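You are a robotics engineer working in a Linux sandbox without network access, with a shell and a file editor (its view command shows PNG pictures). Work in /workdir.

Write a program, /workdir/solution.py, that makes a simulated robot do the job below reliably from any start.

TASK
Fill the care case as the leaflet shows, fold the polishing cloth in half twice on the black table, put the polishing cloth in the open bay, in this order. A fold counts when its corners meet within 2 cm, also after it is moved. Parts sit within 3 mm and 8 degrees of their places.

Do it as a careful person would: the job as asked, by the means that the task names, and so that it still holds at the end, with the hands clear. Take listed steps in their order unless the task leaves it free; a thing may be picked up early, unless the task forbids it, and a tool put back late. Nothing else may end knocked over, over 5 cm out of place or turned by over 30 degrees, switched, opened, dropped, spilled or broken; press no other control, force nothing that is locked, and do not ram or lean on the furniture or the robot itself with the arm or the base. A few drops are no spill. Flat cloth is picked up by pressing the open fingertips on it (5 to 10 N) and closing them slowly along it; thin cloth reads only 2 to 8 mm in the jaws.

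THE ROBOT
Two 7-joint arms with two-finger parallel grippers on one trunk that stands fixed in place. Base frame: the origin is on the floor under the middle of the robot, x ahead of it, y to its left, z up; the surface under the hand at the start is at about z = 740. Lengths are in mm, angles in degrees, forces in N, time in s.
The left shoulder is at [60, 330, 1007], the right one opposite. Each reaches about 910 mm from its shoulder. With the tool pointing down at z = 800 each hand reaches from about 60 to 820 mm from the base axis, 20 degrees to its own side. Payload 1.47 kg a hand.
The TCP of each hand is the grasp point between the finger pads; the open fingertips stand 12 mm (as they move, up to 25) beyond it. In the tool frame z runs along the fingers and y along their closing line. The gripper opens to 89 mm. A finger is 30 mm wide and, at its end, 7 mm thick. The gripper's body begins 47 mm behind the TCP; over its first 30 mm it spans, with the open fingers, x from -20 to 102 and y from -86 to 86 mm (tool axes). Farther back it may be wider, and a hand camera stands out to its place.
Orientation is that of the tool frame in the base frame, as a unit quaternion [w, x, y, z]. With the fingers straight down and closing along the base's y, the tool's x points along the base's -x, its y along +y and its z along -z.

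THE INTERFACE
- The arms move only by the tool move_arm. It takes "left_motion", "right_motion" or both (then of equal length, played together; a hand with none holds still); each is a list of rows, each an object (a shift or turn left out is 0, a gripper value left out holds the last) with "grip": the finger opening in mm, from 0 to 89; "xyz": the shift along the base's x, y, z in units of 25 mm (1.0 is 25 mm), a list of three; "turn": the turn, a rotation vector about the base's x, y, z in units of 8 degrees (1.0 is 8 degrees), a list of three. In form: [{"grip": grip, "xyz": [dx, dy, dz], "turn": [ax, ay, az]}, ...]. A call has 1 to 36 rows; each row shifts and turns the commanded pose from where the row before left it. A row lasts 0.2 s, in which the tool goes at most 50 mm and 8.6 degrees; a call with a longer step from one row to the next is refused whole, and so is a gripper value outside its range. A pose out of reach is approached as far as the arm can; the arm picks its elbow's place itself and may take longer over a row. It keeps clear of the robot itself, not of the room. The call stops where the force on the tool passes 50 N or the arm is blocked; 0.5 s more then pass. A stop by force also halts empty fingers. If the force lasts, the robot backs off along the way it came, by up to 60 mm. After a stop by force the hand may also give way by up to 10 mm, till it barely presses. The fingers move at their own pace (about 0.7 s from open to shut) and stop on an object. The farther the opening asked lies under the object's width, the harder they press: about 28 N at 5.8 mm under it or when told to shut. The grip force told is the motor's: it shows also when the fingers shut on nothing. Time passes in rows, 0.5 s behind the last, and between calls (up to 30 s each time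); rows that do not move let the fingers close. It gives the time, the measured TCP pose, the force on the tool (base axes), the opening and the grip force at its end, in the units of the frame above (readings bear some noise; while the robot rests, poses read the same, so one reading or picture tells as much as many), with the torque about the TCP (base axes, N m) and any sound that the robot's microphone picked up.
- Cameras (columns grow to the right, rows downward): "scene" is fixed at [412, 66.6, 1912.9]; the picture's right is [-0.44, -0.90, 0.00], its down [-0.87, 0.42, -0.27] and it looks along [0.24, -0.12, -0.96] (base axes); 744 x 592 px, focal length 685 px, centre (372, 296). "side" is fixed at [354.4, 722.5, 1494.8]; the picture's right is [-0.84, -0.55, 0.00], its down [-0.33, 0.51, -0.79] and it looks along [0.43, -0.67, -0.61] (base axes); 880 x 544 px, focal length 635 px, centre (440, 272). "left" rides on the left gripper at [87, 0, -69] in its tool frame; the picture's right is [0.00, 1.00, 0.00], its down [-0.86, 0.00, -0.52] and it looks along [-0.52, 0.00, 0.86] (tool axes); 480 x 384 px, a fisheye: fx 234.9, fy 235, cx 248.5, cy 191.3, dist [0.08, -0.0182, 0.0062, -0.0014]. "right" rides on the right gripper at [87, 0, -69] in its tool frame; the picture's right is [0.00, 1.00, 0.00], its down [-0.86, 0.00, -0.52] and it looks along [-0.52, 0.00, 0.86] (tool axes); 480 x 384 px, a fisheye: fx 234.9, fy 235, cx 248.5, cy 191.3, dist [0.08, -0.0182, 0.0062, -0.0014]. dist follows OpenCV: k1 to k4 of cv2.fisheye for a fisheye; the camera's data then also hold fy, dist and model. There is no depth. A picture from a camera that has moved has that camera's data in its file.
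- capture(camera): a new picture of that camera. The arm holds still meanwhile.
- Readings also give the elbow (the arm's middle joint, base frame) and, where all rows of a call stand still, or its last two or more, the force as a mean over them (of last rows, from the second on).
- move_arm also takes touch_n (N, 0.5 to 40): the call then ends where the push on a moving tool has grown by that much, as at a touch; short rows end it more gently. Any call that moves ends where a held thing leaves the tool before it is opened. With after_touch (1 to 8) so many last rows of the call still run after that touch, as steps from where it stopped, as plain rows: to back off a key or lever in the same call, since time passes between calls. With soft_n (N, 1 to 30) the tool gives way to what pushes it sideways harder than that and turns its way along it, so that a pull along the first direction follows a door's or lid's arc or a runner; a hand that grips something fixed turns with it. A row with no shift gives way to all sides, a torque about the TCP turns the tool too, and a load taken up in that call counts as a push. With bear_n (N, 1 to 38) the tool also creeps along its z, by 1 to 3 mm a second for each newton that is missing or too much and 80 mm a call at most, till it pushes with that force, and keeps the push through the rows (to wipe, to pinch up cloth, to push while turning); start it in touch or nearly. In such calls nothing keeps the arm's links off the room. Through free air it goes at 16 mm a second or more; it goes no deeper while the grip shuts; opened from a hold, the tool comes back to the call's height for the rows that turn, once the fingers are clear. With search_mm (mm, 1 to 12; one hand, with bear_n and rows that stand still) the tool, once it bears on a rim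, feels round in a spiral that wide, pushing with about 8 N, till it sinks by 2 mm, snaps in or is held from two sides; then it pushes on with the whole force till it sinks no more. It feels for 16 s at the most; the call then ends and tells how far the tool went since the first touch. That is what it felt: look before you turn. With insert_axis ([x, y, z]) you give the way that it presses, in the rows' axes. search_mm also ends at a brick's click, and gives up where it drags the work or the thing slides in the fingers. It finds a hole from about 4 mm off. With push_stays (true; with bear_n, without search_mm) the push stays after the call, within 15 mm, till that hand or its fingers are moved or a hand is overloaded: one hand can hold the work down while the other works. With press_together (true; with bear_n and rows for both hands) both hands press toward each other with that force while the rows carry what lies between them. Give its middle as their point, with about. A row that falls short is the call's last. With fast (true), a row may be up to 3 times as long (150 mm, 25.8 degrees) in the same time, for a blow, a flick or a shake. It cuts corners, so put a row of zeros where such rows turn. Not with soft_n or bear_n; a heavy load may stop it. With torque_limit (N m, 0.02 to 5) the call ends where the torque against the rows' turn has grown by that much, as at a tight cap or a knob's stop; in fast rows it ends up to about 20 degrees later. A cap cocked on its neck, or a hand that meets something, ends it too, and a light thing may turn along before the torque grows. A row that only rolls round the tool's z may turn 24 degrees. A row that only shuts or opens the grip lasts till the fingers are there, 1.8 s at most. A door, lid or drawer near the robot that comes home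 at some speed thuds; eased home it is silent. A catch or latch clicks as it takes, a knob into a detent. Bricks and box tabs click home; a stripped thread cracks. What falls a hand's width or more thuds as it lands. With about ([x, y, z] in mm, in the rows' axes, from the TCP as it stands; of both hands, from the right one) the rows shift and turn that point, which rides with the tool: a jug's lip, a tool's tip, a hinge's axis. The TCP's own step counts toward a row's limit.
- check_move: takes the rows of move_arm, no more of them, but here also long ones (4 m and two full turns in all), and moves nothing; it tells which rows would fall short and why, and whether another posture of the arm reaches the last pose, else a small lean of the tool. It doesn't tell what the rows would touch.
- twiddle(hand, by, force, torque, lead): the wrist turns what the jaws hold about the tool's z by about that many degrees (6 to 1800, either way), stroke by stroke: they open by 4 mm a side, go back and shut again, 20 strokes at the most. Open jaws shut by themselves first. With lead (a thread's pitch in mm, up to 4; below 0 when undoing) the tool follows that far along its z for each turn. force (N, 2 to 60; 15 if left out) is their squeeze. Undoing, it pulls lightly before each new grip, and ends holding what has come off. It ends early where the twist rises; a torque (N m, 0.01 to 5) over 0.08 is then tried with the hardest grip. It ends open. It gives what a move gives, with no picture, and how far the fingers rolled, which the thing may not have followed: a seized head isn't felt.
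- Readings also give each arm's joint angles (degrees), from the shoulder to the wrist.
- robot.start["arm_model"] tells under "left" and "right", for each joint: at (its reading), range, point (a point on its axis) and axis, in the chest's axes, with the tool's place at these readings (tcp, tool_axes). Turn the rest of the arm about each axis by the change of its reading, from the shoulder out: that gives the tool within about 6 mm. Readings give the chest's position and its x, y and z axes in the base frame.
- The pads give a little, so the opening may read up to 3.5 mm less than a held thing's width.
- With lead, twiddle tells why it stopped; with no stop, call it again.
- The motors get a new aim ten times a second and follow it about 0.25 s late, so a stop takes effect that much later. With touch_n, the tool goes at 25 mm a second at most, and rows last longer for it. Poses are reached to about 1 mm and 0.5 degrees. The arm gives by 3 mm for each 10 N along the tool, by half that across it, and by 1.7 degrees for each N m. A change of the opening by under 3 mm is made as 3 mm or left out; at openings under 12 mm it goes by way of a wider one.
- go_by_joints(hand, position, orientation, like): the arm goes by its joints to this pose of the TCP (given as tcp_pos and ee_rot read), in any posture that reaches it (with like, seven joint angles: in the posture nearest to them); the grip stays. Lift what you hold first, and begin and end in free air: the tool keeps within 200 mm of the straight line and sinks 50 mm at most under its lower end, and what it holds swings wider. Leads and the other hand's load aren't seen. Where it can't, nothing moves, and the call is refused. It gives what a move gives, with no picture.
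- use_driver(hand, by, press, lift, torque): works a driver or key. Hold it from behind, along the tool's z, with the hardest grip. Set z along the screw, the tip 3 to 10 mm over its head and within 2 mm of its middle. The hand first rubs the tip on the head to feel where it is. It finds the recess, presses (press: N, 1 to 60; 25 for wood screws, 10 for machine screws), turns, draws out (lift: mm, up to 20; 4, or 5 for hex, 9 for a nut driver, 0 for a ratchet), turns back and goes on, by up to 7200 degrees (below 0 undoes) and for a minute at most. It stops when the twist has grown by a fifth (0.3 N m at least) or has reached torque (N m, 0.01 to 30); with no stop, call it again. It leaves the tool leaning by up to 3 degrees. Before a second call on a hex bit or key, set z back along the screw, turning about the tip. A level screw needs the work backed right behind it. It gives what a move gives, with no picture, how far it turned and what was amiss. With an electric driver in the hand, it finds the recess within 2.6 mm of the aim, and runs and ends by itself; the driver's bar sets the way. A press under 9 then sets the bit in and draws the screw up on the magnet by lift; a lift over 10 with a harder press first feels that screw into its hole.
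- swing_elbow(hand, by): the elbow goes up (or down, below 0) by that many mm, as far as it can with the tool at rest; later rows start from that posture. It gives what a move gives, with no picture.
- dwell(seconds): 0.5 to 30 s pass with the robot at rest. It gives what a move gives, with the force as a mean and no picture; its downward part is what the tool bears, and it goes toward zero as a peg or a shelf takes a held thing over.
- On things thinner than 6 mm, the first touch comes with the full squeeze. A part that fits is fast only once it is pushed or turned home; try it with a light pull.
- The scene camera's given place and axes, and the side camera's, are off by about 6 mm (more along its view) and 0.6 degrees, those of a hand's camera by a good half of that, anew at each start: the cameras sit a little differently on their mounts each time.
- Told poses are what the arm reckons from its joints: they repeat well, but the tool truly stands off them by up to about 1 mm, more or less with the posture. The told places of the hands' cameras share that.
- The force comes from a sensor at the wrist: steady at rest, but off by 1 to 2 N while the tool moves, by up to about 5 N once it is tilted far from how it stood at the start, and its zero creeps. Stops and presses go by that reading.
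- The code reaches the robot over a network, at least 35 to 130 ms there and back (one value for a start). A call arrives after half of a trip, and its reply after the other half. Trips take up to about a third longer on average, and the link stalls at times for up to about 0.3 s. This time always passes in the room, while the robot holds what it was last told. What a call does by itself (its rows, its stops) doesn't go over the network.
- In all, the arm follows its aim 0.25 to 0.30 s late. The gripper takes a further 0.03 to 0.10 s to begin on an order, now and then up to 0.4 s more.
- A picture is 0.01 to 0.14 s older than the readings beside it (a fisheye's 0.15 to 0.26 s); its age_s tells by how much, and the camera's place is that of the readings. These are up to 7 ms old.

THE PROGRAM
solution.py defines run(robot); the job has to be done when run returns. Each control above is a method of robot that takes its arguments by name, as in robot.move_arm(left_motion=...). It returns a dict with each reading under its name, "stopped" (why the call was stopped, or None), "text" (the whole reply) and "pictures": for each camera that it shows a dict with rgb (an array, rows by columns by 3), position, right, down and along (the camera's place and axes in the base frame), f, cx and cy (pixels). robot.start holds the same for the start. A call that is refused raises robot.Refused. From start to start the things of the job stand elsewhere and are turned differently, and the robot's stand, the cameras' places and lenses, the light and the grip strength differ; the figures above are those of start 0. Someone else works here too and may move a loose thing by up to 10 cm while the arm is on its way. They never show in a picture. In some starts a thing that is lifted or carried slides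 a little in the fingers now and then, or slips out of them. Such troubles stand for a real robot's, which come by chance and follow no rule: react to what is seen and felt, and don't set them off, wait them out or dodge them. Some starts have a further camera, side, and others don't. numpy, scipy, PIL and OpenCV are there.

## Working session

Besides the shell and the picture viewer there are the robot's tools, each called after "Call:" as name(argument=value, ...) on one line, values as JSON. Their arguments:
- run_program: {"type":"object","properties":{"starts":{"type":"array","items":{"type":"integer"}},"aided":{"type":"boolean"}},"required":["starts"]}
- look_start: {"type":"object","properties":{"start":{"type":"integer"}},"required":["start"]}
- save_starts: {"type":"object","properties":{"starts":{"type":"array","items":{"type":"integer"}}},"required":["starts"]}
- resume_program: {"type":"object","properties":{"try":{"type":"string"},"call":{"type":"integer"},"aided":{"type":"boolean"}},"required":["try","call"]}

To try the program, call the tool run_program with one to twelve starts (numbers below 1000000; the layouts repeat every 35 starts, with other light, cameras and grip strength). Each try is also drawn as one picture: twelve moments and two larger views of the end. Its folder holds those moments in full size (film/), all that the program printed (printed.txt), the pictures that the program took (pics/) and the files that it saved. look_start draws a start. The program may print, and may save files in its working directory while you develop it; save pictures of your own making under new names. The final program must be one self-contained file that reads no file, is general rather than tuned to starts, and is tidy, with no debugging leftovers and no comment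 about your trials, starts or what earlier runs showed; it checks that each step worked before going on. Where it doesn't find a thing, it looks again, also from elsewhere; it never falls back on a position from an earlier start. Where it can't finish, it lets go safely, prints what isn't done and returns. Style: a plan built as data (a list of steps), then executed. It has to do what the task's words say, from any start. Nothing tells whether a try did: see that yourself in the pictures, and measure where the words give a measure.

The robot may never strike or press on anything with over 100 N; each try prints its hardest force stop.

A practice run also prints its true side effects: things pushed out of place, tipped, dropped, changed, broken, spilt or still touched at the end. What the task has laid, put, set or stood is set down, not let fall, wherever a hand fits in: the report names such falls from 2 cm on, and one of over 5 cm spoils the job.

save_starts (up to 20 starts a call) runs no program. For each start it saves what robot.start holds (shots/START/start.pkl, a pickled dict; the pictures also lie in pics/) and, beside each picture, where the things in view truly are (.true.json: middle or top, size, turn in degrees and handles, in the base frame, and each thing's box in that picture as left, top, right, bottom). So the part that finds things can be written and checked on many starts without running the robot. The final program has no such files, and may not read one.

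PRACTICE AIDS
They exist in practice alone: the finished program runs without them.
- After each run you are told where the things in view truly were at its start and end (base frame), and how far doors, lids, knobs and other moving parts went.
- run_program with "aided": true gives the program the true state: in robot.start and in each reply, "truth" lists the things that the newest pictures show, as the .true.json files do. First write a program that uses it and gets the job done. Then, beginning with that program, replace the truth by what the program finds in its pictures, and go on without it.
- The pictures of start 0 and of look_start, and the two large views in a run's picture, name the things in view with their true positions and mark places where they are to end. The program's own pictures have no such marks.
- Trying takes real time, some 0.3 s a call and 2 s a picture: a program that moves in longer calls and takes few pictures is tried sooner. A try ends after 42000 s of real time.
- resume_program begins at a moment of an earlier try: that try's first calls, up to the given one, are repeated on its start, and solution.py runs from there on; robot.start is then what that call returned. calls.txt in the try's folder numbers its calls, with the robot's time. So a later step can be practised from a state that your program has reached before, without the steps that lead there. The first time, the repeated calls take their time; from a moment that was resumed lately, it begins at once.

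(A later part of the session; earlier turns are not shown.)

```bash
cd /workdir; cat src/e_parts.py
```

```text
# ---------------------------------------------------------------- the parts

STEEP_PITCHES = [0, 8, -8, 16, -16, 24, -24, 30, -30, 36, -36]
ALL_PITCHES = STEEP_PITCHES + [sign * pitch for pitch in (44, 52, 60, 70, 90, 115, 128, 136, 144, 152, 165, 180) for sign in (1, -1)]
LETTING_GO, SEATED, NEARLY_SEATED, CAUGHT = 5.0, 2.6, 5.0, 16.0
TILTS = (0.0, 90.0, 180.0)
# Where a part is tried when it stands on its pocket's rim: along the fingers' width and along their closing line.
PROBES = sorted((2.2 * (i * heading(0.0) + j * heading(60.0)) for i, j in itertools.product(range(-4, 5), repeat=2)),
                key=lambda probe: norm(probe * [0.7, 1.0]))[1:21]
SPIRAL = [radius * heading(45.0 * i) for i, radius in enumerate([*np.linspace(0.0, 3.8, 7), *[3.8] * 9, 2.0, 0.0, 0.0, 0.0])]


@dataclass(frozen=True)
class Grip:
    """A way to hold a part: the angle from its downward axis to the fingers, and whether by the ends of its length."""
    part: Part
    pitch: float
    by_ends: bool = False

    @property
    def from_above(self):
        return abs(self.pitch) < 45.0

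    @property
    def width(self):
        if self.from_above and not self.by_ends:
            return 2.0 * next(band[3] for band in self.part.bands if band[1] > self.part.grip_height + 2.0)
        return 2.0 * self.part.half[0 if self.by_ends else 1]

    def poses(self, placement, yaw_near):
        """The hand's poses all round the part at which its closing line is about level."""
        part = self.part
        spins = np.arange(0.0, 360.0, 180.0 if part.long else 15.0) + 90.0 * self.by_ends
        spot = placement.to_room([0.0, 0.0, part.grip_height - part.height / 2 if self.from_above else 1.0])
        depth = (0.0 if self.from_above else min(6.0, part.half[1] - 9.0)) - tip_length(self.width)
        for spin in spins:
            rot = placement.rot * Rotation.from_euler("xyz", [180.0, self.pitch, spin], degrees=True)
            _, closing, finger = rot.as_matrix().T
            if abs(closing[2]) < (0.45 if part.long else 0.2) and finger[2] < -0.3:
                yield Pose.of(spot + depth * finger, rot, yaw_near)


@dataclass(frozen=True)
class Stance:
    """A hand's pose at a part, how far its fingers open there, and how far it must stay above that pose."""
    cost: float
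    pose: Pose
    gap: float
    short: float
    placement: Placement


@dataclass(frozen=True)
class Transfer:
    hand: str
    grip: Grip
    pick: Stance
    put: Stance
    into_case: bool


class Kit:
    """Finds the parts and brings them into their pockets."""

    def __init__(self, bench):
        self.bench, self.body = bench, bench.body
        self.places = {}
        self.upset = set()
        self.doubts = []
        self.heap = np.zeros((0, 3))
        self.lost_at = None
        self.holding = None
        self.misses, self.pressed, self.leeway = 0, False, SEATED

    # -- looking

    def note(self, part, placement):
        self.places[part] = placement
        self.bench.things[part] = placement.to_room(part.skin)

    def forget(self, part, xy):
        """From now on the part may be anywhere about this place, and may have fallen over."""
        self.places.pop(part, None)
        self.bench.things.pop(part, None)
        self.upset.add(part)
        self.lost_at = xy[:2]

    def scan(self, view, wanted=None):
        """Note the parts that a picture shows upright, and the wanted one however it lies."""
        bench, room, sight = self.bench, self.bench.room, Sight(view)
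        near = view.dist is not None
        grid = Grid(view.pos, 330.0, 4.0) if near else room.grid(4.0)
        tilts = {part: TILTS if part is wanted else (0.0,) for part in bench.missing
                 if part is wanted or part not in self.upset}
        for part, find in spot_parts(sight, room, tilts, {p: p.seated(room.case) for p in bench.seated}, grid).items():
            before = self.places.get(part)
            doubted = any(p is part and norm(pos[:2] - find.placement.pos[:2]) < 30.0 for p, pos in self.doubts)
            if before is None:
                trusted = find.likeness > (0.7 if doubted else LEAST_LIKENESS)
            else:
                trusted = near and not doubted and find.likeness > SURE_LIKENESS and norm(before.pos - view.pos) < 420.0
            if trusted:
                self.note(part, find.placement)
        return sight

    def views_of_table(self):
        """Pictures from the scene camera and from the hands, first of where a part was lost."""
        body, room = self.body, self.bench.room
        spots = [(np.array([room.near + ahead, room.left - aside]), 400.0) for aside in range(210, 1200, 290)
                 for ahead in (130.0, 340.0)]
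        if self.lost_at is not None:
            spots = [(self.lost_at, 330.0)] + sorted(spots, key=lambda spot: norm(spot[0] - self.lost_at))
        for i, (xy, distance) in enumerate(spots):
            if i == (self.lost_at is not None):
                yield self.bench.overlook()
            hand = "left" if xy[1] > 0.0 else "right"
            pose = body.viewpoint(hand, at(xy, TABLE_Z), distance)
            if body.spans(hand, pose) and self.bench.clearance(pose, OPEN) > 10.0:
                body.park([OTHER[hand]])
                yield body.look_from(hand, pose)

    def take_stock(self):
        """Find the heap of cloth and the parts, before anything is carried past them."""
        for i, view in enumerate(itertools.islice(self.views_of_table(), 7)):
            self.scan(view)
            if i == 0:
                self.heap = heap_points(find_cloth(view, self.bench.room, TABLE_Z + 12.0, 3.0)[0])
            if i >= 2 and len(self.places) == len(self.bench.missing):
                break

    def search(self, part):
        for view in self.views_of_table():
            self.scan(view, part if part in self.upset else None)
            if part in self.places:
                return
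        self.doubts = []
        self.upset.add(part)
        raise Trouble(f"the {part.name} is nowhere to be seen")

    def measure(self, hand, part, hovers):
        """Look closely from two poses. Returns whether the part is there and now known well enough to be taken."""
        room, sights = self.bench.room, []
        for pose in hovers:
            expected = self.places[part]
            self.bench.fly(hand, pose, OPEN, rest=1)
            sights.append(self.scan(self.body.look(hand)))
            if norm(self.places[part].pos - expected.pos) > 25.0:
                return False
        xy = self.places[part].pos[:2]
        upright = [find_near(sight, room, part, 0.0, xy, 20.0) for sight in sights]
        if (part not in self.upset and self.on_bare_table(xy) and min(find.likeness for find in upright) > LEAST_LIKENESS
                and norm(upright[0].placement.pos - upright[1].placement.pos) < 16.0):
            self.note(part, cross_bearings(sights, part, [find.placement for find in upright]))
            return True
        find = self.examine(part, sights, xy)
        if find.likeness < LEAST_LIKENESS:
            self.give_up_place(part)
        if find.likeness > LEAST_LIKENESS * (1.0 if self.on_bare_table(xy) else 0.4):
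            self.note(part, find.placement)
        return part in self.places

    def examine(self, part, sights, xy):
        """How a part lies that may have fallen over or onto something."""
        guesses = [find_near(sight, self.bench.room, part, tilt, xy, 30.0).placement for sight in sights for tilt in TILTS]
        guesses += [end_for_end(sight, part, guess) for sight, guess in zip(sights, guesses[1::3])]
        fits = sorted((fit_level(sights, part, guess) for guess in guesses), key=partial(credit, sights, part), reverse=True)
        if self.on_bare_table(fits[0].placement.pos):
            return fits[0]
        return triangulate(sights, part, [find.placement for find in fits])

    def give_up_place(self, part):
        self.doubts.append((part, self.places[part].pos))
        self.forget(part, self.places[part].pos)

    def on_bare_table(self, xy):
        return self.bench.room.case.outside(xy, CASE_HALF) > 10.0 and self.off_heap(xy) > 5.0

    def off_heap(self, xy):
        return np.linalg.norm(self.heap[:, :2] - xy[..., None, :2], axis=-1).min(-1, initial=999.0)

    # -- planning

    def stance(self, hand, grip, placement, taking):
        """The least awkward pose for taking or for leaving a part, or None."""
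        body, bench, part = self.body, self.bench, grip.part
        out = body.outward(hand, placement.pos)
        support = bench.room.support(placement.pos[:2], part)
        sunk = support == FLOOR_Z and bench.room.case.to_local(placement.pos)[1] > DIVIDER_Y
        options = ([(24.0, 0.0, 0.0), (12.0, 0.0, 2.0), (6.0, 0.0, 4.0), (6.0, 5.0, 7.0)] if taking else
                   [(LETTING_GO, short, short / 3.0) for short in (0.0, 3.0, 6.0, 9.0)[:4 if sunk else 1]])
        found = []
        for pose in grip.poses(placement, out):
            if not (body.reaches(hand, pose) and body.spans(hand, pose.raised(50.0), 2.0)):
                continue
            for wider, short, cost in options:
                gap, low = min(grip.width + wider, OPEN), pose.raised(short)
                room = min(bench.clearance(p, gap, [part]) for p in (low, low.raised(30.0)))
                if room > 1.2 and hand_points(low, grip.width)[:, 2].min() > (INSERT_Z if sunk else support) + 0.8:
                    cost += (norm(pose.lean) / 10.0 + abs(pose.yaw - out) / 70.0 + abs(pose.yaw - body.aim[hand].yaw) / 150.0
                             + max(5.0 - room, 0.0) / 1.5 + max(4.0 - hand_clearance(low, gap, self.heap), 0.0) / 3.0)
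                    found.append(Stance(cost, pose, gap, short, placement))
                    break
        return min(found, key=lambda stance: stance.cost, default=None)

    def free_spots(self, hand, part, near):
        """Places on the bare table, with room all round, that this hand and the right one reach."""
        bench = self.bench
        places = Grid([bench.room.near + 250.0, 0.0], np.array([200.0, 600.0]), 20.0).xy.reshape(-1, 2)
        far = {h: np.linalg.norm(places - self.body.shoulder[h][:2], axis=1) for h in HANDS}
        places = places[bench.room.free(places, 45.0) & (far["right"] > 380.0) & (np.maximum(far["right"], far[hand]) < 675.0)]
        things = np.concatenate([self.heap] + [points[::4] for thing, points in bench.things.items() if thing is not part])
        room = np.minimum(np.linalg.norm(places[:, None] - things[:, :2], axis=-1).min(1), bench.room.inside(places) + 10.0)
        order = np.argsort(np.linalg.norm(places - near[:2], axis=1) + 10.0 * np.maximum(55.0 + part.half[0] - room, 0.0))
        return places[order[room[order] > part.half[0] + 12.0]][:24:8]

    def grips(self, part, pitches):
        return [Grip(part, pitch, by_ends) for pitch in pitches for by_ends in (False, True)[:1 + bool(part.long)]]

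    def best_transfer(self, hand, grips, placement, goals, into_case=False):
        """The least awkward way to take a part from a placement to the first possible one of these goals, or None."""
        best = (np.inf, None)
        for grip in grips:
            if placement.tilt < 5.0 and abs(grip.pitch) / 5.0 > best[0]:
                break
            pick = self.stance(hand, grip, placement, True)
            put = pick and next(filter(None, (self.stance(hand, grip, goal, False) for goal in goals)), None)
            if put and pick.cost + put.cost + 4.0 * grip.by_ends < best[0]:
                best = (pick.cost + put.cost + 4.0 * grip.by_ends, Transfer(hand, grip, pick, put, into_case))
        return best[1]

    def seatings(self, part):
        """The grips with which a part can be brought into its pocket, each with the hand's stance there."""
        seat = part.seated(self.bench.room.case)
        stances = {grip: stance for grip in self.grips(part, STEEP_PITCHES) if (stance := self.stance("right", grip, seat, False))}
        if not stances:
            raise Trouble(f"the hand does not fit at the pocket of the {part.name}")
        return {grip: stance for grip, stance in stances.items() if abs(grip.pitch) <= part.most_pitch} or stances

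    def hands_by_distance(self, part):
        return sorted(HANDS, key=lambda hand: norm(self.places[part].pos - self.body.shoulder[hand]))

    def plan(self, part):
        """A transfer into the pocket; failing that, one to a place from which the part can be seated or righted; or None."""
        now, seating = self.places[part], list(self.seatings(part))
        transfer = self.best_transfer("right", seating, now, [part.seated(self.bench.room.case)], True) if now.tilt < 20.0 else None
        next_grips = {0.0: seating, 90.0: self.grips(part, [-60]), 180.0: self.grips(part, [-152])}
        for tilt, hand in itertools.product(TILTS, self.hands_by_distance(part)):
            if transfer is None and tilt < now.tilt + 45.0:
                goals = (part.resting(xy, TABLE_Z, self.body.outward("right", xy) + turn, tilt)
                         for xy in self.free_spots(hand, part, now.pos)
                         for turn in (range(0, 360, 45) if tilt else range(0, 180, 45) if part.long else [0.0]))
                useful = (goal for goal in goals if any(self.stance("right", grip, goal, True) for grip in next_grips[tilt]))
                transfer = self.best_transfer(hand, self.grips(part, ALL_PITCHES), now, list(itertools.islice(useful, 8)))
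        return transfer

    # -- handling

    def is_seated(self, part):
        return part in self.bench.seated

    def advance(self, part):
        """Bring a part into its pocket, or to a place from which that can be done."""
        hand, transfer = self.close_in(part)
        off = self.places[part].pos - part.seated(self.bench.room.case).pos
        if not self.pressed and norm(off[:2]) < 8.0 and off[2] < 12.0 and self.places[part].tilt < 24.0:
            self.press_home(part, min(self.seatings(part).values(), key=lambda stance: stance.cost).pose)
        elif transfer is None or self.misses >= 3:
            self.shove(hand, part)
        else:
            self.take(transfer)
            self.carry(transfer)
            (self.insert if transfer.into_case else self.set_down)(transfer)

    def hovers(self, hand, part, transfer):
        """Two poses over the part from which the hand's camera sees it at a slant and from different sides."""
        body, middle = self.body, self.places[part].pos
        tip = at(middle, max(self.bench.things[part][:, 2].max() + 25.0, TABLE_Z + 70.0))
        pick = transfer.pick.pose if transfer else body.reaching(hand, tip, body.outward(hand, tip))
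        poses = [body.reaching(hand, tip + [0.0, 0.0, higher], pick.yaw + turn, lean=lean)
                 for lean in (np.zeros(2), pick.lean) for higher in (0.0, 50.0) for turn in range(-120, 121, 40)]
        poses = [p for p in poses if body.reaches(hand, p) and self.bench.clearance(p, OPEN) > 10.0]
        if not poses and not transfer:
            self.give_up_place(part)
            raise Trouble(f"the {part.name} seems to be out of reach")

        def merit(pair):
            first, last = (unit(pose.pos + pose.axes @ CAMERA_AT - middle)[:2] for pose in pair)
            turning = abs(body.aim[hand].yaw - pair[0].yaw) + abs(pair[0].yaw - pair[1].yaw) + abs(pair[1].yaw - pick.yaw)
            awkward = turning + sum(pose.pos[2] + norm(pose.lean) for pose in pair)
            return min(norm(first), norm(last), 0.42) * min(abs(across(unit(first)) @ unit(last)), 0.9) - awkward / 4000.0

        return max(itertools.product(poses or [body.lifted(hand, pick, tip[2] - pick.tip()[2])], repeat=2), key=merit)

    def close_in(self, part):
        """Bring a hand over the part and measure it from there. Returns the hand and its transfer, if there is one.

        The hand that will take the part measures it, unless each hand's measure keeps calling for the other.
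        """
        body = self.body
        for looks in range(6):
            if part not in self.places:
                self.search(part)
            first = self.plan(part)
            hand = first.hand if first else self.hands_by_distance(part)[0]
            if body.is_wound(hand):
                body.park([hand])
            hovers = self.hovers(hand, part, first)
            if hand == "right" or body.aim["right"].pos[1] > -150.0 or not all(
                    body.apart({"left": hover, "right": body.aim["right"]}) for hover in hovers):
                body.park([OTHER[hand]])
            if self.measure(hand, part, hovers):
                transfer = self.plan(part)
                if transfer is None or transfer.hand == hand:
                    return hand, transfer
                if looks >= 2:
                    body.park([hand])
                    return transfer.hand, transfer
        raise Trouble(f"the {part.name} is not where it was seen")

    def shove(self, hand, part):
        """Press lightly on a part that can't be taken as it lies, and draw it toward its pocket or toward open ground."""
        body, bench, case = self.body, self.bench, self.bench.room.case
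        points, middle = bench.things[part], self.places[part].pos
        top = points[points[:, 2] > points[:, 2].max() - 2.0].mean(0)
        if norm(case.to_room(part.pocket) - middle[:2]) < 20.0:
            way = case.to_room(part.pocket) - top[:2]
        elif case.outside(middle, CASE_HALF) < 0.0:
            way = case.to_room([0.0, BAY_Y]) - top[:2]
        else:
            way = next(iter(self.free_spots(hand, part, middle)), body.shoulder[hand][:2]) - top[:2]
        shift = at(unit(way) * np.clip(norm(way), 10.0, 34.0), 0.0)
        poses = [body.reaching(hand, top - shift / 4 + [0.0, 0.0, 20.0], body.aim[hand].yaw + turn, lean=lean).raised(-20.0)
                 for lean in (np.zeros(2), *(20.0 * heading(90.0 * i) for i in range(4))) for turn in sorted(range(-180, 181, 30), key=abs)]
        pose = next((p for p in poses if body.reaches(hand, p)
                     and min(bench.clearance(q, 0.0, [part]) for q in (p, p.shifted(shift))) > 1.5), None)
        self.misses, self.pressed = 0, False
        if pose is None:
            self.give_up_place(part)
            raise Trouble(f"no hand gets at the {part.name} where it is")
        bench.fly(hand, pose.raised(20.0), 0.0, rest=2)
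        self.forget(part, middle + shift)
        if body.move({hand: pose.raised(-12.0)}, speed=25.0, touch_n=3.0):
            body.press({hand: [pose.shifted(share * shift) for share in [*np.linspace(0.0, 1.0, 12), 1.0, 1.0]]}, [0.0] * 14, 3.0)
        body.rise([hand], CLEAR_Z)

    def has_hold(self, transfer):
        return -4.6 < self.body.gap(transfer.hand) - transfer.grip.width < 6.0

    def take(self, transfer):
        body, hand, grip, pick = self.body, transfer.hand, transfer.grip, transfer.pick
        above = pick.pose.raised(self.bench.things[grip.part][:, 2].max() + 14.0 - pick.pose.tip(pick.gap)[2])
        self.bench.fly(hand, above, pick.gap)
        body.trim(hand, above)
        self.forget(grip.part, pick.pose.pos)
        self.misses, self.pressed = self.misses + 1, False
        if body.move({hand: pick.pose.raised(pick.short)}, speed=25.0, touch_n=6.0):
            raise Trouble(f"the hand met something on its way down to the {grip.part.name}")
        body.set_grip(hand, [grip.width - 6.0])
        if not self.has_hold(transfer):
            raise Trouble(f"the fingers closed without the {grip.part.name}")
        self.holding, self.misses = transfer, 0

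    def carry(self, transfer):
        """Take the part to just above its goal, no higher than the things on the way ask for."""
        body, bench, hand, pick = self.body, self.bench, transfer.hand, transfer.pick
        start, end = body.aim[hand], transfer.put.pose
        load = (pick.placement.to_room(transfer.grip.part.skin[::5]) - start.pos) @ start.axes
        things = KDTree(np.concatenate([self.heap, *bench.things.values()]))

        def risen(pose, floor):
            return pose.raised(floor - (pose.pos + load @ pose.axes.T)[:, 2].min())

        def clear(pose):
            return (things.query(pose.pos + load @ pose.axes.T)[0].min() > 18.0
                    and bench.clearance(pose, transfer.grip.width) > 3.0)

        shares = np.linspace(0.0, 1.0, 3 + int(max(norm(end.pos - start.pos) / 25.0, abs(end.yaw - start.yaw) / 12.0)))
        for bow in (0.0, 70.0, 140.0):
            way = [start.toward(end, s).shifted([-bow * np.sin(np.pi * s), 0.0, 0.0]) for s in shares]
            floors = np.array([next((z for z in (765.0, 800.0, 828.0, 866.0) if clear(risen(p, z))), np.inf) for p in way])
            if np.isfinite(floors[1:-1]).all():
                break
        floors = ndimage.maximum_filter1d(np.minimum(floors, 866.0), 3)
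        floors = np.minimum(np.maximum.accumulate(floors), np.maximum.accumulate(floors[::-1])[::-1])
        way = [body.lifted(hand, pose, risen(pose, floor).pos[2] - pose.pos[2]) for pose, floor in zip(way, floors)]
        body.move({hand: way[0]}, speed=100.0)
        body.move({hand: way[1:]}, speed=180.0, rest=1)

    def lower(self, hand, pose, above, short=0.0):
        """Lower the held part by touch. Returns how far above the pose the hand has stopped."""
        body = self.body
        body.move({hand: pose.raised(above)}, speed=80.0)
        body.trim(hand, pose.raised(above))
        body.move({hand: pose.raised(short or -5.0)}, speed=25.0, touch_n=4.0)
        return body.measured(hand).pos[2] - pose.pos[2]

    def release(self, transfer):
        body, hand = self.body, transfer.hand
        body.set_grip(hand, [min(transfer.grip.width + LETTING_GO + 8.0 * (not transfer.into_case), OPEN)])
        self.holding = None
        top = transfer.put.placement.to_room(transfer.grip.part.skin)[:, 2].max()
        body.move({hand: body.aim[hand].raised(top + 30.0 - body.aim[hand].tip()[2])}, speed=80.0)

    def set_down(self, transfer):
        high = self.lower(transfer.hand, transfer.put.pose, 20.0)
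        self.release(transfer)
        self.note(transfer.grip.part, transfer.put.placement)
        if abs(high) < 4.0 and transfer.put.placement.tilt < 1.0:
            self.upset.discard(transfer.grip.part)

    def insert(self, transfer):
        """Look at the case once more, lower the part into its pocket, and make sure that it is down."""
        body, bench, part, put = self.body, self.bench, transfer.grip.part, transfer.put
        if not bench.follow_case(body.look("right"), 4.0):
            self.put_aside()
            bench.find_case()
            return
        goal = part.seated(bench.room.case)
        pose = min(transfer.grip.poses(goal, put.pose.yaw), key=lambda p: abs(p.yaw - put.pose.yaw))
        pose = pose.raised(transfer.pick.short)
        high = self.sink(pose, max(put.short - transfer.pick.short, 0.0))
        if high > 12.0:
            raise Trouble(f"the {part.name} does not go into its pocket")
        self.release(transfer)
        self.note(part, goal.nudged(np.array([0.0, 0.0, max(high, 0.0), 0.0, 0.0, 0.0])))
        self.press_home(part, pose)

    def sink(self, pose, short):
        """Lower the held part into its pocket, trying round about while it stands on the rim. Returns its height."""
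        body = self.body
        rim = self.lower("right", pose, INSERT_Z - FLOOR_Z + 16.0, short)
        there, high = pose, rim
        for probe in PROBES:
            if high < max(12.0, rim - 7.0):
                break
            there = pose.shifted(at(probe @ Frame(np.zeros(2), pose.yaw).axes, 0.0))
            body.move({"right": [body.aim["right"].at_height(pose.pos[2] + rim + 2.5), there.raised(rim + 2.5)]},
                      speed=30.0, rest=1)
            body.move({"right": there.raised(short or -5.0)}, speed=20.0, touch_n=5.0)
            high = body.measured("right").pos[2] - pose.pos[2]
        if short + 2.0 < high < max(12.0, rim - 7.0):
            body.move({"right": there.raised(short or -5.0)}, speed=20.0, touch_n=10.0)
        return body.measured("right").pos[2] - pose.pos[2]

    def press_home(self, part, pose):
        """Press on the part in its pocket with shut fingers, a long one at both ends. It is seated once it is felt to be down.

        The arm's own reckoning of its height may be off: a small excess is put up with once the part has been set in anew.
        """
        bench = self.bench
        self.body.park(["left"])
        for _ in range(3):
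            bench.check_case()
            heights = [self.press_on(at(bench.room.case.to_room(np.add(part.pocket, [along, 0.0])), FLOOR_Z + part.height), pose)
                       for along in (-0.65 * part.long, 0.65 * part.long)[:1 + bool(part.long)]]
            if np.abs(heights).max() < self.leeway:
                del self.places[part]
                bench.seated.append(part)
                bench.note_case(bench.room.case)
                self.pressed = False
                return
            if not any(SEATED <= high < CAUGHT for high in heights):
                break
        if np.abs(heights).max() < NEARLY_SEATED:
            self.leeway = min(self.leeway + 1.5, NEARLY_SEATED)
        self.pressed = True
        self.upset.add(part)

    def press_on(self, spot, pose):
        """How far above a spot the fingers are stopped. A part that is caught a little high is then rubbed round."""
        body, top = self.body, Pose.by_tip(spot, pose.yaw, pose.lean)
        top = top.shifted(15.0 * min(norm(pose.lean) / 10.0, 1.0) * np.sign(top.axes[2, 0]) * top.axes[:, 0])
        self.bench.fly("right", top.raised(26.0), 0.0, rest=2)
        body.move({"right": top.raised(-7.0)}, speed=25.0, touch_n=8.0)
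        high = body.measured("right").pos[2] - top.pos[2]
        if SEATED <= high < CAUGHT:
            body.press({"right": [top.shifted(at(xy, 0.0)) for xy in SPIRAL]}, [0.0] * len(SPIRAL), 4.0)
        body.move({"right": top.raised(30.0)}, speed=80.0)
        return high

    def put_aside(self):
        """Stand the held part on a free spot of the table."""
        transfer = self.holding
        hand, grip, part = transfer.hand, transfer.grip, transfer.grip.part
        here = self.body.aim[hand]
        goals = [part.resting(xy, TABLE_Z, bearing(transfer.put.placement.rot.apply([1.0, 0.0, 0.0])),
                              transfer.put.placement.tilt) for xy in self.free_spots(hand, part, transfer.pick.pose.pos)]
        put = next(filter(None, (self.stance(hand, grip, goal, False) for goal in goals)), transfer.pick)
        transfer = replace(transfer, put=put, into_case=False)
        height = CLEAR_Z + 60.0
        self.body.move({hand: [self.body.lifted(hand, p, height - p.tip()[2]) for p in (here, put.pose)]}, speed=180.0)
        self.set_down(transfer)

    def let_go(self):
        """After a trouble: set down a part that is still held, or note where it got lost, and lift the hands."""
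        body, transfer = self.body, self.holding
        if transfer and self.has_hold(transfer) and not body.slipped:
            self.put_aside()
        elif transfer:
            self.lost_at, self.doubts = body.aim[transfer.hand].pos[:2], []
        self.holding = None
        for hand in HANDS:
            if body.aim[hand].tip()[2] < CLEAR_Z - 1.0:
                body.set_grip(hand, [min(body.gap(hand) + 12.0, OPEN)])
                body.rise([hand], CLEAR_Z)
```

View /workdir/runs/030_start237/film.png

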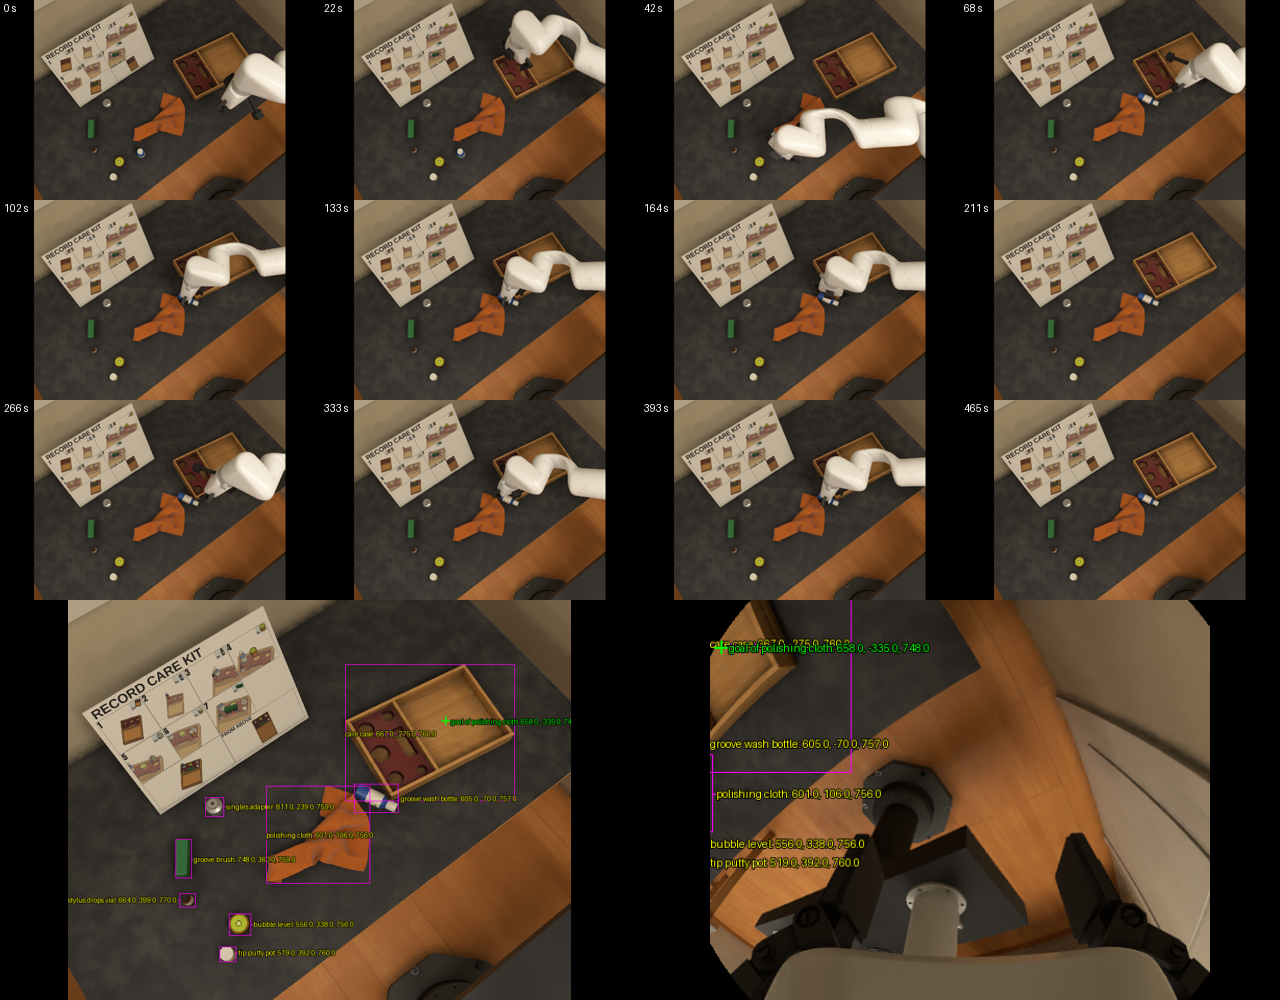

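```bash
cd /workdir; cat src/d_bench.py src/g_plan.py; cat tools/mock.py; ls tools
```

```text
# ---------------------------------------------------------------- the work place

INSERT_MIDDLE = np.array([0.0, 100.0, INSERT_Z])
CLEAR_Z = 865.0


def rim_points(case):
    """Points along the upper edges of the case's walls and of the divider."""
    edges = [np.linspace([-CASE_HALF[0], y], [CASE_HALF[0], y], 50) for y in DIVIDER_Y + np.array([-0.5, 0.5]) * CASE_WALL]
    for half in (CASE_HALF, CASE_HALF - CASE_WALL):
        corners = half * [[1, 1], [-1, 1], [-1, -1], [1, -1], [1, 1]]
        edges += [np.linspace(a, b, 70) for a, b in itertools.pairwise(corners)]
    return case.to_room(at(np.concatenate(edges), RIM_Z))


def heap_points(outline):
    """Points over a heap of cloth with this outline, which rises toward its middle."""
    if outline is None:
        return np.zeros((0, 3))
    grid = Grid(box_around(outline)[0].xy, 320.0, 10.0)
    inside = cv2.fillPoly(np.zeros(grid.shape, np.uint8), [np.round(grid.pixel(outline)).astype(np.int32)], 1)
    depth = cv2.distanceTransform(inside, cv2.DIST_L2, 3) * grid.cell
    return at(grid.xy, TABLE_Z + np.minimum(1.3 * depth, 58.0))[inside > 0]


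class Bench:
    """The robot at the table: what it knows of the room, and ways for the hands that keep clear of it."""

    def __init__(self, robot):
        self.body = Body(robot)
        self.room = None
        self.things = {}
        self.seated = []
        self.scene_error = np.zeros(3)

    @property
    def missing(self):
        return [part for part in PARTS if part not in self.seated]

    def overlook(self):
        self.body.park()
        view = self.body.look("scene")
        view.pos -= self.scene_error
        return view

    def find_case(self):
        """Find the case, and with it how the right hand's camera truly sits on its mount."""
        body = self.body
        view = self.overlook()
        room = find_room(view)
        room.case = rough = find_case(view, room)
        if rough is None:
            raise Trouble("the case is not in view")
        body.mount["right"] = np.zeros(6)
        target = rough.to_room(INSERT_MIDDLE)
        views = [body.look_from("right", body.viewpoint("right", target, 270.0))]
        near = slide_to_insert(views[0], rough)
        target = near.to_room(INSERT_MIDDLE)
        for turn, distance in ((100.0, 240.0), (0.0, 215.0), (-100.0, 240.0)):
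            views.append(body.look_from("right", body.viewpoint("right", target, distance,
                                                                body.outward("right", target) + turn)))
        case, mount, seen = fit_case(views, near, self.missing, calibrate=True)
        if seen < 0.35:
            raise Trouble("the case's edges do not fit its pictures")
        shift = case.xy - rough.xy
        room.near += shift[0]
        room.leaflet = room.leaflet and Frame(room.leaflet.xy + shift, room.leaflet.yaw)
        self.scene_error -= at(shift, 0.0)
        body.mount["right"], self.room = mount, room
        self.note_case(case)

    def note_case(self, case):
        self.room.case, self.things["case"] = case, rim_points(case)
        for part in self.seated:
            self.things[part] = part.seated(case).to_room(part.skin)

    def follow_case(self, view, least_shift=0.0):
        """Fit the case in a picture of the right hand's; false if it is no longer about where it was."""
        before = self.room.case
        case, _, seen = fit_case([view], before, self.missing)
        if seen > 0.25 and norm(case.to_room(INSERT_MIDDLE) - before.to_room(INSERT_MIDDLE)) >= least_shift:
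            self.note_case(case)
        return seen > 0.25

    def check_case(self):
        """Look at the case with the empty right hand, as it slides easily."""
        pose = self.body.viewpoint("right", self.room.case.to_room(INSERT_MIDDLE), 240.0)
        self.fly("right", pose, OPEN, rest=1)
        if not self.follow_case(self.body.look("right")):
            self.find_case()

    def clearance(self, pose, gap, but=()):
        """How near a hand at this pose comes to the leaflet or to any thing on the table."""
        points = np.concatenate([p for name, p in self.things.items() if name not in but])
        return min(hand_clearance(pose, gap, points), self.room.off_leaflet(hand_points(pose, gap)).min() - 15.0)

    def stances(self, hand, tip, yaws, gap, most_lean=30):
        """The poses that set both fingertips down about a place, the least awkward first.

        The hand leans only about its closing line, so that both fingers stay equally low.
        """
        out = self.body.outward(hand, tip)
        choices = sorted((rank * 4.0 + abs(lean) + abs(wrap(yaw - out)) / 40.0, out + wrap(yaw - out), lean)
                         for rank, yaw in yaws for lean in range(-most_lean, most_lean + 1, 3))
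        for _, yaw, lean in choices:
            pose = Pose.by_tip(tip, yaw, lean * heading(yaw), gap).raised(15.0 * np.sin(np.radians(abs(lean))))
            if (self.body.reaches(hand, pose) and self.body.spans(hand, pose.raised(25.0))
                    and self.clearance(pose, gap) > 3.0):
                yield pose

    def is_clear(self, way, gap):
        return all(self.clearance(a.toward(b, share), gap) > 8.0 for a, b in itertools.pairwise(way)
                   for share in np.linspace(0.05, 0.95, 16))

    def fly(self, hand, pose, gap, rest=0):
        """Take an empty hand to a pose above the things; by way of a safe height unless it is close by."""
        body = self.body
        here = body.aim[hand]
        way = [pose]
        if norm(here.pos[:2] - pose.pos[:2]) > 60.0 or not self.is_clear([here, pose], OPEN):
            start, end = (body.lifted(hand, p, max(CLEAR_Z - p.tip()[2], 0.0)) for p in (here, pose))
            ways = [[start, start.toward(end, 0.5).shifted([-bow, 0.0, 0.0]), end] for bow in (0.0, 70.0, 140.0)]
            way = next((w for w in ways if self.is_clear(w, OPEN)), ways[0]) + way
        body.move({hand: way}, grip=gap, rest=rest)

    def approach(self, poses, gap, height=CLEAR_Z):
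        """Bring the hands over these poses at a safe height, then straight down to just above them."""
        body = self.body
        body.rise(poses, height)
        body.move({h: [body.lifted(h, p, height - p.tip()[2]), p.raised(25.0)] for h, p in poses.items()}, grip=gap)
        body.move({h: p.raised(4.0) for h, p in poses.items()}, speed=80.0)
        for hand, pose in poses.items():
            body.trim(hand, pose.raised(4.0), 1.5)


# ---------------------------------------------------------------- the plan

@dataclass(frozen=True)
class Step:
    """Work that is done until its check holds, so many times at most.

    A chained step starts from what the step before it achieved; if that is lost, the plan goes back to it.
    """
    name: str
    work: Callable
    check: Callable
    tries: int
    let_go: Callable
    chained: bool = False


def make_plan(bench):
    kit, cloth = Kit(bench), Cloth(bench)
    kit_step, cloth_step = partial(Step, let_go=kit.let_go), partial(Step, let_go=cloth.let_go, chained=True)
    return [
        kit_step("find the case", bench.find_case, lambda: bench.room is not None, 3),
        kit_step("find the parts", kit.take_stock, lambda: bool(kit.places), 2),
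        *(kit_step(f"seat the {part.name}", partial(kit.advance, part), partial(kit.is_seated, part), 20) for part in PARTS),
        cloth_step("spread the cloth", cloth.open_out, cloth.lies_flat, 45, chained=False),
        cloth_step("fold the cloth", cloth.halve, cloth.lies_halved, 6),
        cloth_step("slide the halved cloth to the edge", partial(cloth.slide_to_edge, 2), partial(cloth.overhangs, 2), 14),
        cloth_step("fold the cloth again", cloth.quarter, cloth.lies_quartered, 5),
        cloth_step("slide the folded cloth to the edge", partial(cloth.slide_to_edge, 4), partial(cloth.overhangs, 4), 14),
        cloth_step("put the cloth in the bay", cloth.stow, cloth.lies_in_bay, 5),
        cloth_step("draw the cloth off the bay's walls", cloth.centre_in_bay, cloth.clears_walls, 2)]


def attempt(action, name, *remedies):
    """The action's result. After a trouble it is false, and the remedies are tried till one of them gets through."""
    try:
        return action()
    except Exception as trouble:
        print(f"{name}: {trouble}")
    if remedies:
        attempt(remedies[0], "letting go", *remedies[1:])
    return False


def execute(plan):
    """Carry out the steps in their order. Returns those that are not done."""
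    def do(action, step):
        return attempt(action, step.name, step.let_go, step.let_go)

    tries_left, i = [step.tries for step in plan], 0
    while i < len(plan):
        step = plan[i]
        if do(step.check, step):
            i += 1
        elif not tries_left[i]:
            break
        elif step.chained and not do(plan[i - 1].check, plan[i - 1]):
            i -= 1
        else:
            tries_left[i] -= 1
            do(step.work, step)
    return plan[i:]


def run(robot):
    bench = Bench(robot)
    left_over = execute(make_plan(bench))
    attempt(bench.body.park, "take the hands away", bench.body.park)
    print("Not done: " + "; ".join(step.name for step in left_over) if left_over else "All done.")
import sys; sys.path.insert(0,'/workdir/tools')
from common import *
import traceback, json
from scipy.spatial.transform import Rotation as R
A=np.array
class Mock:
    class Refused(Exception): pass
    def __init__(s,S,n):
        s.S=S; s.start=load(n); s.now={k:v for k,v in s.start.items() if k!='pictures'}; s.T=truth(n); s.poly=None; s.bench=None; s.warn={}; s.t=0; s.held=2.5; s.but=()
        s.p={h:A(s.now[h+'_tcp_pos'],float) for h in S.HANDS}; s.r={h:R.from_quat(np.roll(s.now[h+'_ee_rot'],-1)) for h in S.HANDS}; s.yaw=None
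    def w(s,what,v):
        who=[f.name for f in traceback.extract_stack() if 'src/' in f.filename and f.name not in('move','_play','send','<genexpr>','carry','carry_both','press','rise','approach','rub','set_grip','work','follow','<dictcomp>')][-1:]; who=who[0] if who else 'carry'
        k=(what,who); s.warn[k]=max(s.warn.get(k,-1e9),round(float(v)))
    def move_arm(s,left_motion=None,right_motion=None,**o):
        S=s.S; rows={h:m for h,m in zip(S.HANDS,(left_motion,right_motion)) if m}; n=len(next(iter(rows.values()))); assert 1<=n<=36 and all(len(m)==n for m in rows.values()),n
        stopped=None; B=s.bench.body
        if s.yaw is None: s.yaw={h:B.aim[h].yaw for h in S.HANDS}
        for i in range(n):
            for h,m in rows.items():
                d=A(m[i].get('xyz',[0,0,0]))*25; t=A(m[i].get('turn',[0,0,0]))*8; k=3 if o.get('fast') else 1
                if np.linalg.norm(d)>50*k or np.linalg.norm(t)>8.6*k: s.w('ROW too long',max(np.linalg.norm(d),np.linalg.norm(t)))
                s.p[h]=s.p[h]+d; s.r[h]=R.from_rotvec(t,degrees=True)*s.r[h]
                if 'grip' in m[i]: assert 0<=m[i]['grip']<=89; s.now[h+"_finger_gap"]=max(m[i]["grip"],s.held*(m[0]["grip"]>20 and len(m)>3))
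            P={h:S.Pose.of(s.p[h],s.r[h],s.yaw[h]) for h in S.HANDS}; s.yaw={h:P[h].yaw for h in P}
            for h in rows:
                st=B.stretch(h,P[h]); g=s.now[h+'_finger_gap']
                if st>640 or st<200: s.w(h+' stretch',st)
                if abs(P[h].yaw-B.outward(h,P[h].pos))>170: s.w(h+' roll',abs(P[h].yaw-B.outward(h,P[h].pos)))
                if s.bench.room and s.bench.clearance(P[h],g,s.but)<0: s.w(h+' hits',-s.bench.clearance(P[h],g,s.but)); os.environ.get('V') and print('hit',h,P[h].pos.round(),round(P[h].yaw),P[h].lean.round())
                if P[h].tip(g)[2]<736: s.w(h+' low',740-P[h].tip(g)[2])
            if not B.apart(P,s.now['left_finger_gap']): s.w('close',1); os.environ.get('V') and print('close',[(P[h].pos.round(),round(P[h].yaw),P[h].lean.round()) for h in P])
            s.t+=.2
            if 'touch_n' in o and s.touch(P): stopped='as much as was asked'; break
        s.t+=.6
        for h in S.HANDS: s.now[h+'_tcp_pos']=s.p[h].tolist(); s.now[h+'_ee_rot']=np.roll(s.r[h].as_quat(),1).tolist()
        return {**s.now,'stopped':stopped,'text':'','time':s.t}
    def check_move(s,**k): return {'text':'every row is in reach'}
    def go_by_joints(s,**k): raise s.Refused()
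    def touch(s,P): return np.linalg.norm(P['left'].tip()-P['right'].tip())>258
    def capture(s,camera):
        p=dict(s.start['pictures'][camera]); S=s.S
        if camera!='scene':
            M=s.r[camera].as_matrix(); p.update(position=s.p[camera]+M@[87,0,-69],right=M@[0,1,0],down=M@[-.857,0,-.515],along=M@[-.515,0,.857])
        v=S.View(p); H,W=v.rgb.shape[:2]; im=np.zeros((H,W,3),np.uint8)+A([54,49,42],np.uint8)
        ring=np.concatenate([np.linspace(a,b,30) for a,b in zip(s.poly,np.roll(s.poly,-1,0))])
        cv2.fillPoly(im,[(v.project(S.at(ring,743))*16).astype(np.int32)],(190,100,45),cv2.LINE_AA,4); p['rgb']=im
        return {'pictures':{camera:p}}
def bench(S,n):
    M=Mock(S,n); W=S.Bench(M); M.bench=W; T=M.T; tb=T['black table']['top']; c=T['care case']
    W.room=None; room=S.find_room(S.View(M.start['pictures']['scene'])); room.near=tb[0]-355; room.case=S.Frame(A(c['centre'][:2]),c['yaw'])
    W.things['case']=S.rim_points(room.case); W.room=room
    return M,W
brief.sh
common.py
dry.py
kin.py
lays.py
mk_pd.py
mock.py
pdata.py
show.py
st_pd.py
sum.sh
t_186.py
t_219.py
t_adv.py
t_case.py
t_choose.py
t_cloth.py
t_corner.py
t_crops.py
t_dbg.py
t_ear.py
t_edge.py
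t_ex.py
t_ex2.py
t_ex3.py
t_ex4.py
t_fall.py
t_first.py
t_flip.py
t_flip2.py
t_flip3.py
t_flip4.py
t_ins.py
t_kit.py
t_lane.py
t_m.py
t_parts.py
t_parts2.py
t_q.py
t_q2.py
t_room.py
t_sh.py
t_shear.py
t_sp.py
t_sp2.py
t_tone.py
t_tri.py
t_v.py
t_virt.py
v1.py
v10.py
v11.py
v2.py
v3.py
v4.py
v5.py
v6.py
v7.py
v8.py
v9.py
```

```bash
cd /workdir/runs; grep -v '^  \[\|^  pic' 030_start235/log.txt | sed -n '/DID seat the groove brush/,$p' | cut -c1-130 | grep -v PINCH | head -150
```

```text
DID seat the groove brush t894 r2718
MEASURE groove brush right True [515.2, 1.5, 759.0] tilt 0
TOOK groove brush right 0 True 26.0
SINK 9.7
PRESS 6.7 lean 0
PRESS -0.2 lean 0
PRESS 0.0 lean 0
PRESS -0.3 lean 0
DID seat the groove brush t958 r2932
SEEN 1 [76, 277, 127, 283] whole [76, 277, 134, 283] D -12 0.29 pic 102 t966 r2954
CHOSE ['l:[624, 193] c0.0+ l0', 'r:[620, -62] c0.0+ l0']
HANG 263 [3.6, 3.6]
SEEN 1 [125, 297, 108, 242] whole [125, 297, 108, 242] D -2 0.35 pic 103 t1011 r3368
CHOSE ['l:[602, 253] c0.0- l0', 'r:[599, 41] c0.0- l0']
HANG 303 [2.8, 2.4]
SEEN 1 [267, 310, 53, 322] whole [267, 310, 45, 329] D 24 0.56 pic 104 t1054 r3712
CHOSE ['l:[651, 172] c0.0+ l0', 'r:[431, 1] c0.0+ l0']
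HANG 311 [2.4, 3.6]
SEEN 1 [251, 306, 58, 316] whole [251, 305, 66, 316] D 7 0.56 pic 105 t1096 r4025
CHOSE ['l:[510, 204] c0.0- l0', 'r:[560, 97] c0.0- l0', 'left']
HANG 127 [2.4, 2.4]
SEEN 1 [227, 224, 216, 197] whole [229, 224, 223, 207] D 50 0.52 pic 106 t1151 r4428
CHOSE ['l:[526, 24] c0.5- l0', 'r:[650, 32] c0.0- l0', 'right']
HANG 121 [2.0, 2.4]
SEEN 1 [170, 169, 195, 210] whole [170, 169, 194, 216] D -48 0.42 pic 107 t1210 r4914
FETCH
SEEN 1 [76, 238, 73, 227] whole [55, 241, 73, 229] D -18 0.29 pic 108 t1250 r5063
CHOSE ['l:[455, 192] c0.0- l0', 'r:[554, 93] c0.0- l0', 'left']
SAYS spread the cloth: stopped in row 15 (right hand): the held thing left the tool; the commanded pose is now the measured one
SAYS letting go: stopped in row 12 (right hand): the arm was blocked (hand on the other arm); the commanded pose is now the measur
SEEN 1 [99, 166, 54, 145] whole [99, 171, 39, 151] D -30 0.17 pic 110 t1302 r5438
CHOSE ['l:[583, 209] c0.0- l0', 'r:[596, 110] c0.0- l0', 'left']
HANG 109 [5.6, 4.0]
SEEN 1 [88, 167, 76, 163] whole [94, 171, 84, 161] D -8 0.2 pic 111 t1362 r5975
CHOSE ['l:[455, 195] c0.0- l0', 'r:[531, 117] c0.0- l0', 'left']
HANG 182 [8.8, 2.8]
SEEN 1 [125, 163, 268, 191] whole [126, 152, 278, 209] D -31 0.39 pic 112 t1425 r6569
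CHOSE ['l:[609, 228] c0.0+ l0', 'r:[447, 83] c0.0+ l0']
HANG 267 [1.6, 2.8]
SEEN 1 [198, 278, 190, 256] whole [179, 288, 197, 270] D 5 0.63 pic 113 t1463 r6825
CHOSE ['l:[681, 274] c0.0+ l0', 'r:[653, 26] c0.0+ l0']
HANG 254 [4.0, 3.6]
SEEN 1 [165, 283, 177, 229] whole [154, 288, 177, 233] D 31 0.52 pic 114 t1507 r7116
CHOSE ['l:[558, 268] c0.0- l0', 'r:[551, 80] c0.0- l0']
HANG 196 [3.2, 3.6]
SEEN 1 [211, 306, 190, 253] whole [220, 306, 199, 251] D -22 0.66 pic 115 t1551 r7486
CHOSE ['l:[595, 303] c0.0+ l0', 'r:[603, 57] c0.0+ l0']
HANG 247 [2.4, 2.8]
SEEN 1 [196, 302, 199, 270] whole [188, 302, 199, 274] D -39 0.67 pic 116 t1590 r7762
CHOSE ['l:[653, 272] c0.0+ l0', 'r:[662, 5] c0.0+ l0']
HANG 290 [2.8, 8.4]
SEEN 1 [255, 307, 205, 275] whole [261, 314, 205, 285] D -61 0.76 pic 117 t1635 r8096
PULL [[173, 157], [184, -132]]
SEEN 1 [285, 311, 243, 272] whole [291, 314, 243, 272] D -69 0.87 pic 118 t1656 r8191
SMOOTHED patience 2
PULL [[-91, 91], [-85, -195]]
SEEN 1 [257, 312, 261, 313] whole [257, 312, 261, 313] D -49 0.91 pic 119 t1676 r8294
SMOOTHED patience 2
PULL [[203, 149], [196, -146]]
SEEN 1 [265, 312, 259, 307] whole [272, 316, 259, 307] D -57 0.9 pic 121 t1701 r8396
SMOOTHED patience 2
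PULL [[-69, 123], [-89, -172]]
SEEN 1 [256, 309, 262, 319] whole [256, 312, 256, 319] D -50 0.94 pic 122 t1721 r8487
SMOOTHED patience 1
PULL [[220, 133], [193, -157]]
SEEN 1 [263, 309, 259, 312] whole [273, 314, 259, 312] D -59 0.91 pic 124 t1744 r8581
SMOOTHED patience 2
PULL [[-60, 120], [-95, -173]]
SEEN 1 [258, 310, 259, 316] whole [258, 311, 267, 316] D -43 0.95 pic 125 t1765 r8688
SMOOTHED patience 1
PULL [[226, 119], [175, -170]]
SEEN 1 [260, 311, 261, 313] whole [271, 318, 271, 313] D -51 0.93 pic 127 t1789 r8792
SMOOTHED patience 2
PULL [[-52, 120], [-95, -170]]
SEEN 1 [259, 311, 261, 319] whole [259, 311, 261, 319] D -47 0.96 pic 128 t1809 r8881
SMOOTHED patience 1
PULL [[232, 111], [185, -179]]
SEEN 1 [259, 311, 261, 315] whole [270, 317, 274, 315] D -47 0.93 pic 130 t1831 r8947
SMOOTHED patience 2
PULL [[-49, 114], [-87, -176]]
SEEN 1 [260, 312, 263, 317] whole [260, 312, 263, 317] D -46 0.96 pic 131 t1852 r9028
SMOOTHED patience 1
PULL [[232, 113], [192, -179]]
SEEN 1 [259, 311, 262, 314] whole [270, 317, 262, 314] D -55 0.93 pic 132 t1873 r9138
SMOOTHED patience 0
CHOSE ['l:[565, 222] c0.0- l0', 'r:[555, -19] c0.0- l0']
HANG 243 [2.0, 2.4]
SEEN 1 [238, 294, 257, 305] whole [238, 294, 257, 305] D -43 0.87 pic 133 t1916 r9478
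PULL [[-145, 159], [-141, -135]]
SEEN 1 [257, 293, 284, 315] whole [257, 293, 284, 315] D -45 0.96 pic 134 t1937 r9585
SMOOTHED patience 2
PULL [[137, 199], [128, -97]]
SEEN 1 [261, 312, 272, 311] whole [261, 312, 272, 311] D -42 0.96 pic 135 t1957 r9682
SMOOTHED patience 2
PULL [[-121, 171], [-146, -122]]
SEEN 1 [261, 311, 270, 316] whole [261, 311, 270, 316] D -40 0.96 pic 136 t1976 r9742
SMOOTHED patience 1
PULL [[162, 180], [132, -113]]
SEEN 1 [259, 316, 266, 313] whole [259, 316, 266, 313] D -43 0.95 pic 138 t2000 r9828
SMOOTHED patience 0
CHOSE ['l:[722, 329] c0.0+ l0', 'r:[715, 87] c0.6+ l18']
HANG 238 [6.8, 2.4]
SEEN 1 [212, 300, 202, 312] whole [211, 306, 202, 312] D -72 0.76 pic 139 t2034 r10170
PULL [[191, 122], [118, -153]]
SEEN 1 [260, 314, 239, 308] whole [260, 314, 239, 308] D -59 0.92 pic 141 t2057 r10276
SMOOTHED patience 2
PULL [[-94, 138], [-149, -151]]
SEEN 1 [259, 308, 257, 318] whole [259, 308, 257, 318] D -51 0.95 pic 142 t2077 r10359
SMOOTHED patience 2
PULL [[188, 122], [130, -165]]
SEEN 1 [258, 317, 261, 312] whole [258, 317, 261, 312] D -47 0.96 pic 144 t2100 r10457
SMOOTHED patience 2
PULL [[-92, 143], [-151, -144]]
SEEN 1 [262, 312, 260, 315] whole [262, 312, 260, 315] D -48 0.96 pic 145 t2120 r10542
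SMOOTHED patience 2
PULL [[185, 125], [129, -163]]
SEEN 1 [259, 315, 261, 313] whole [259, 315, 261, 313] D -47 0.96 pic 147 t2143 r10650
SMOOTHED patience 1
PULL [[-97, 142], [-153, -146]]
SEEN 1 [260, 310, 262, 315] whole [260, 310, 262, 315] D -47 0.95 pic 148 t2163 r10738
SMOOTHED patience 0
CHOSE ['l:[481, 231] c0.0- l0', 'r:[457, 13] c0.0- l0']
HANG 218 [2.0, 2.4]
SEEN 1 [270, 291, 255, 281] whole [270, 291, 255, 281] D -41 0.87 pic 149 t2205 r10944
PULL [[123, 224], [163, -68]]
SEEN 1 [292, 297, 274, 283] whole [292, 297, 274, 283] D -41 0.95 pic 150 t2226 r11014
SMOOTHED patience 2
PULL [[-149, 173], [-124, -122]]
SEEN 1 [259, 294, 289, 314] whole [259, 294, 289, 314] D -43 0.96 pic 151 t2245 r11082
SMOOTHED patience 2
PULL [[153, 235], [156, -63]]
SEEN 1 [264, 314, 268, 310] whole [264, 314, 268, 310] D -41 0.96 pic 152 t2266 r11160
SMOOTHED patience 1
PULL [[-132, 199], [-140, -95]]
SEEN 1 [263, 311, 272, 316] whole [263, 311, 272, 316] D -40 0.97 pic 153 t2287 r11235
SMOOTHED patience 2
PULL [[149, 223], [137, -72]]
SEEN 1 [262, 315, 268, 309] whole [262, 315, 268, 309] D -42 0.96 pic 155 t2309 r11317
SMOOTHED patience 1
PULL [[-132, 208], [-146, -84]]
SEEN 1 [262, 310, 270, 314] whole [262, 313, 282, 314] D -32 0.96 pic 156 t2329 r11405
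SMOOTHED patience 2
PULL [[147, 230], [121, -63]]
SEEN 1 [259, 314, 266, 312] whole [259, 314, 266, 312] D -43 0.95 pic 157 t2350 r11486
SMOOTHED patience 1
SAYS Not done: spread the cloth; fold the cloth; slide the halved cloth to the edge; fold the cloth again; slide the folded cloth 
```

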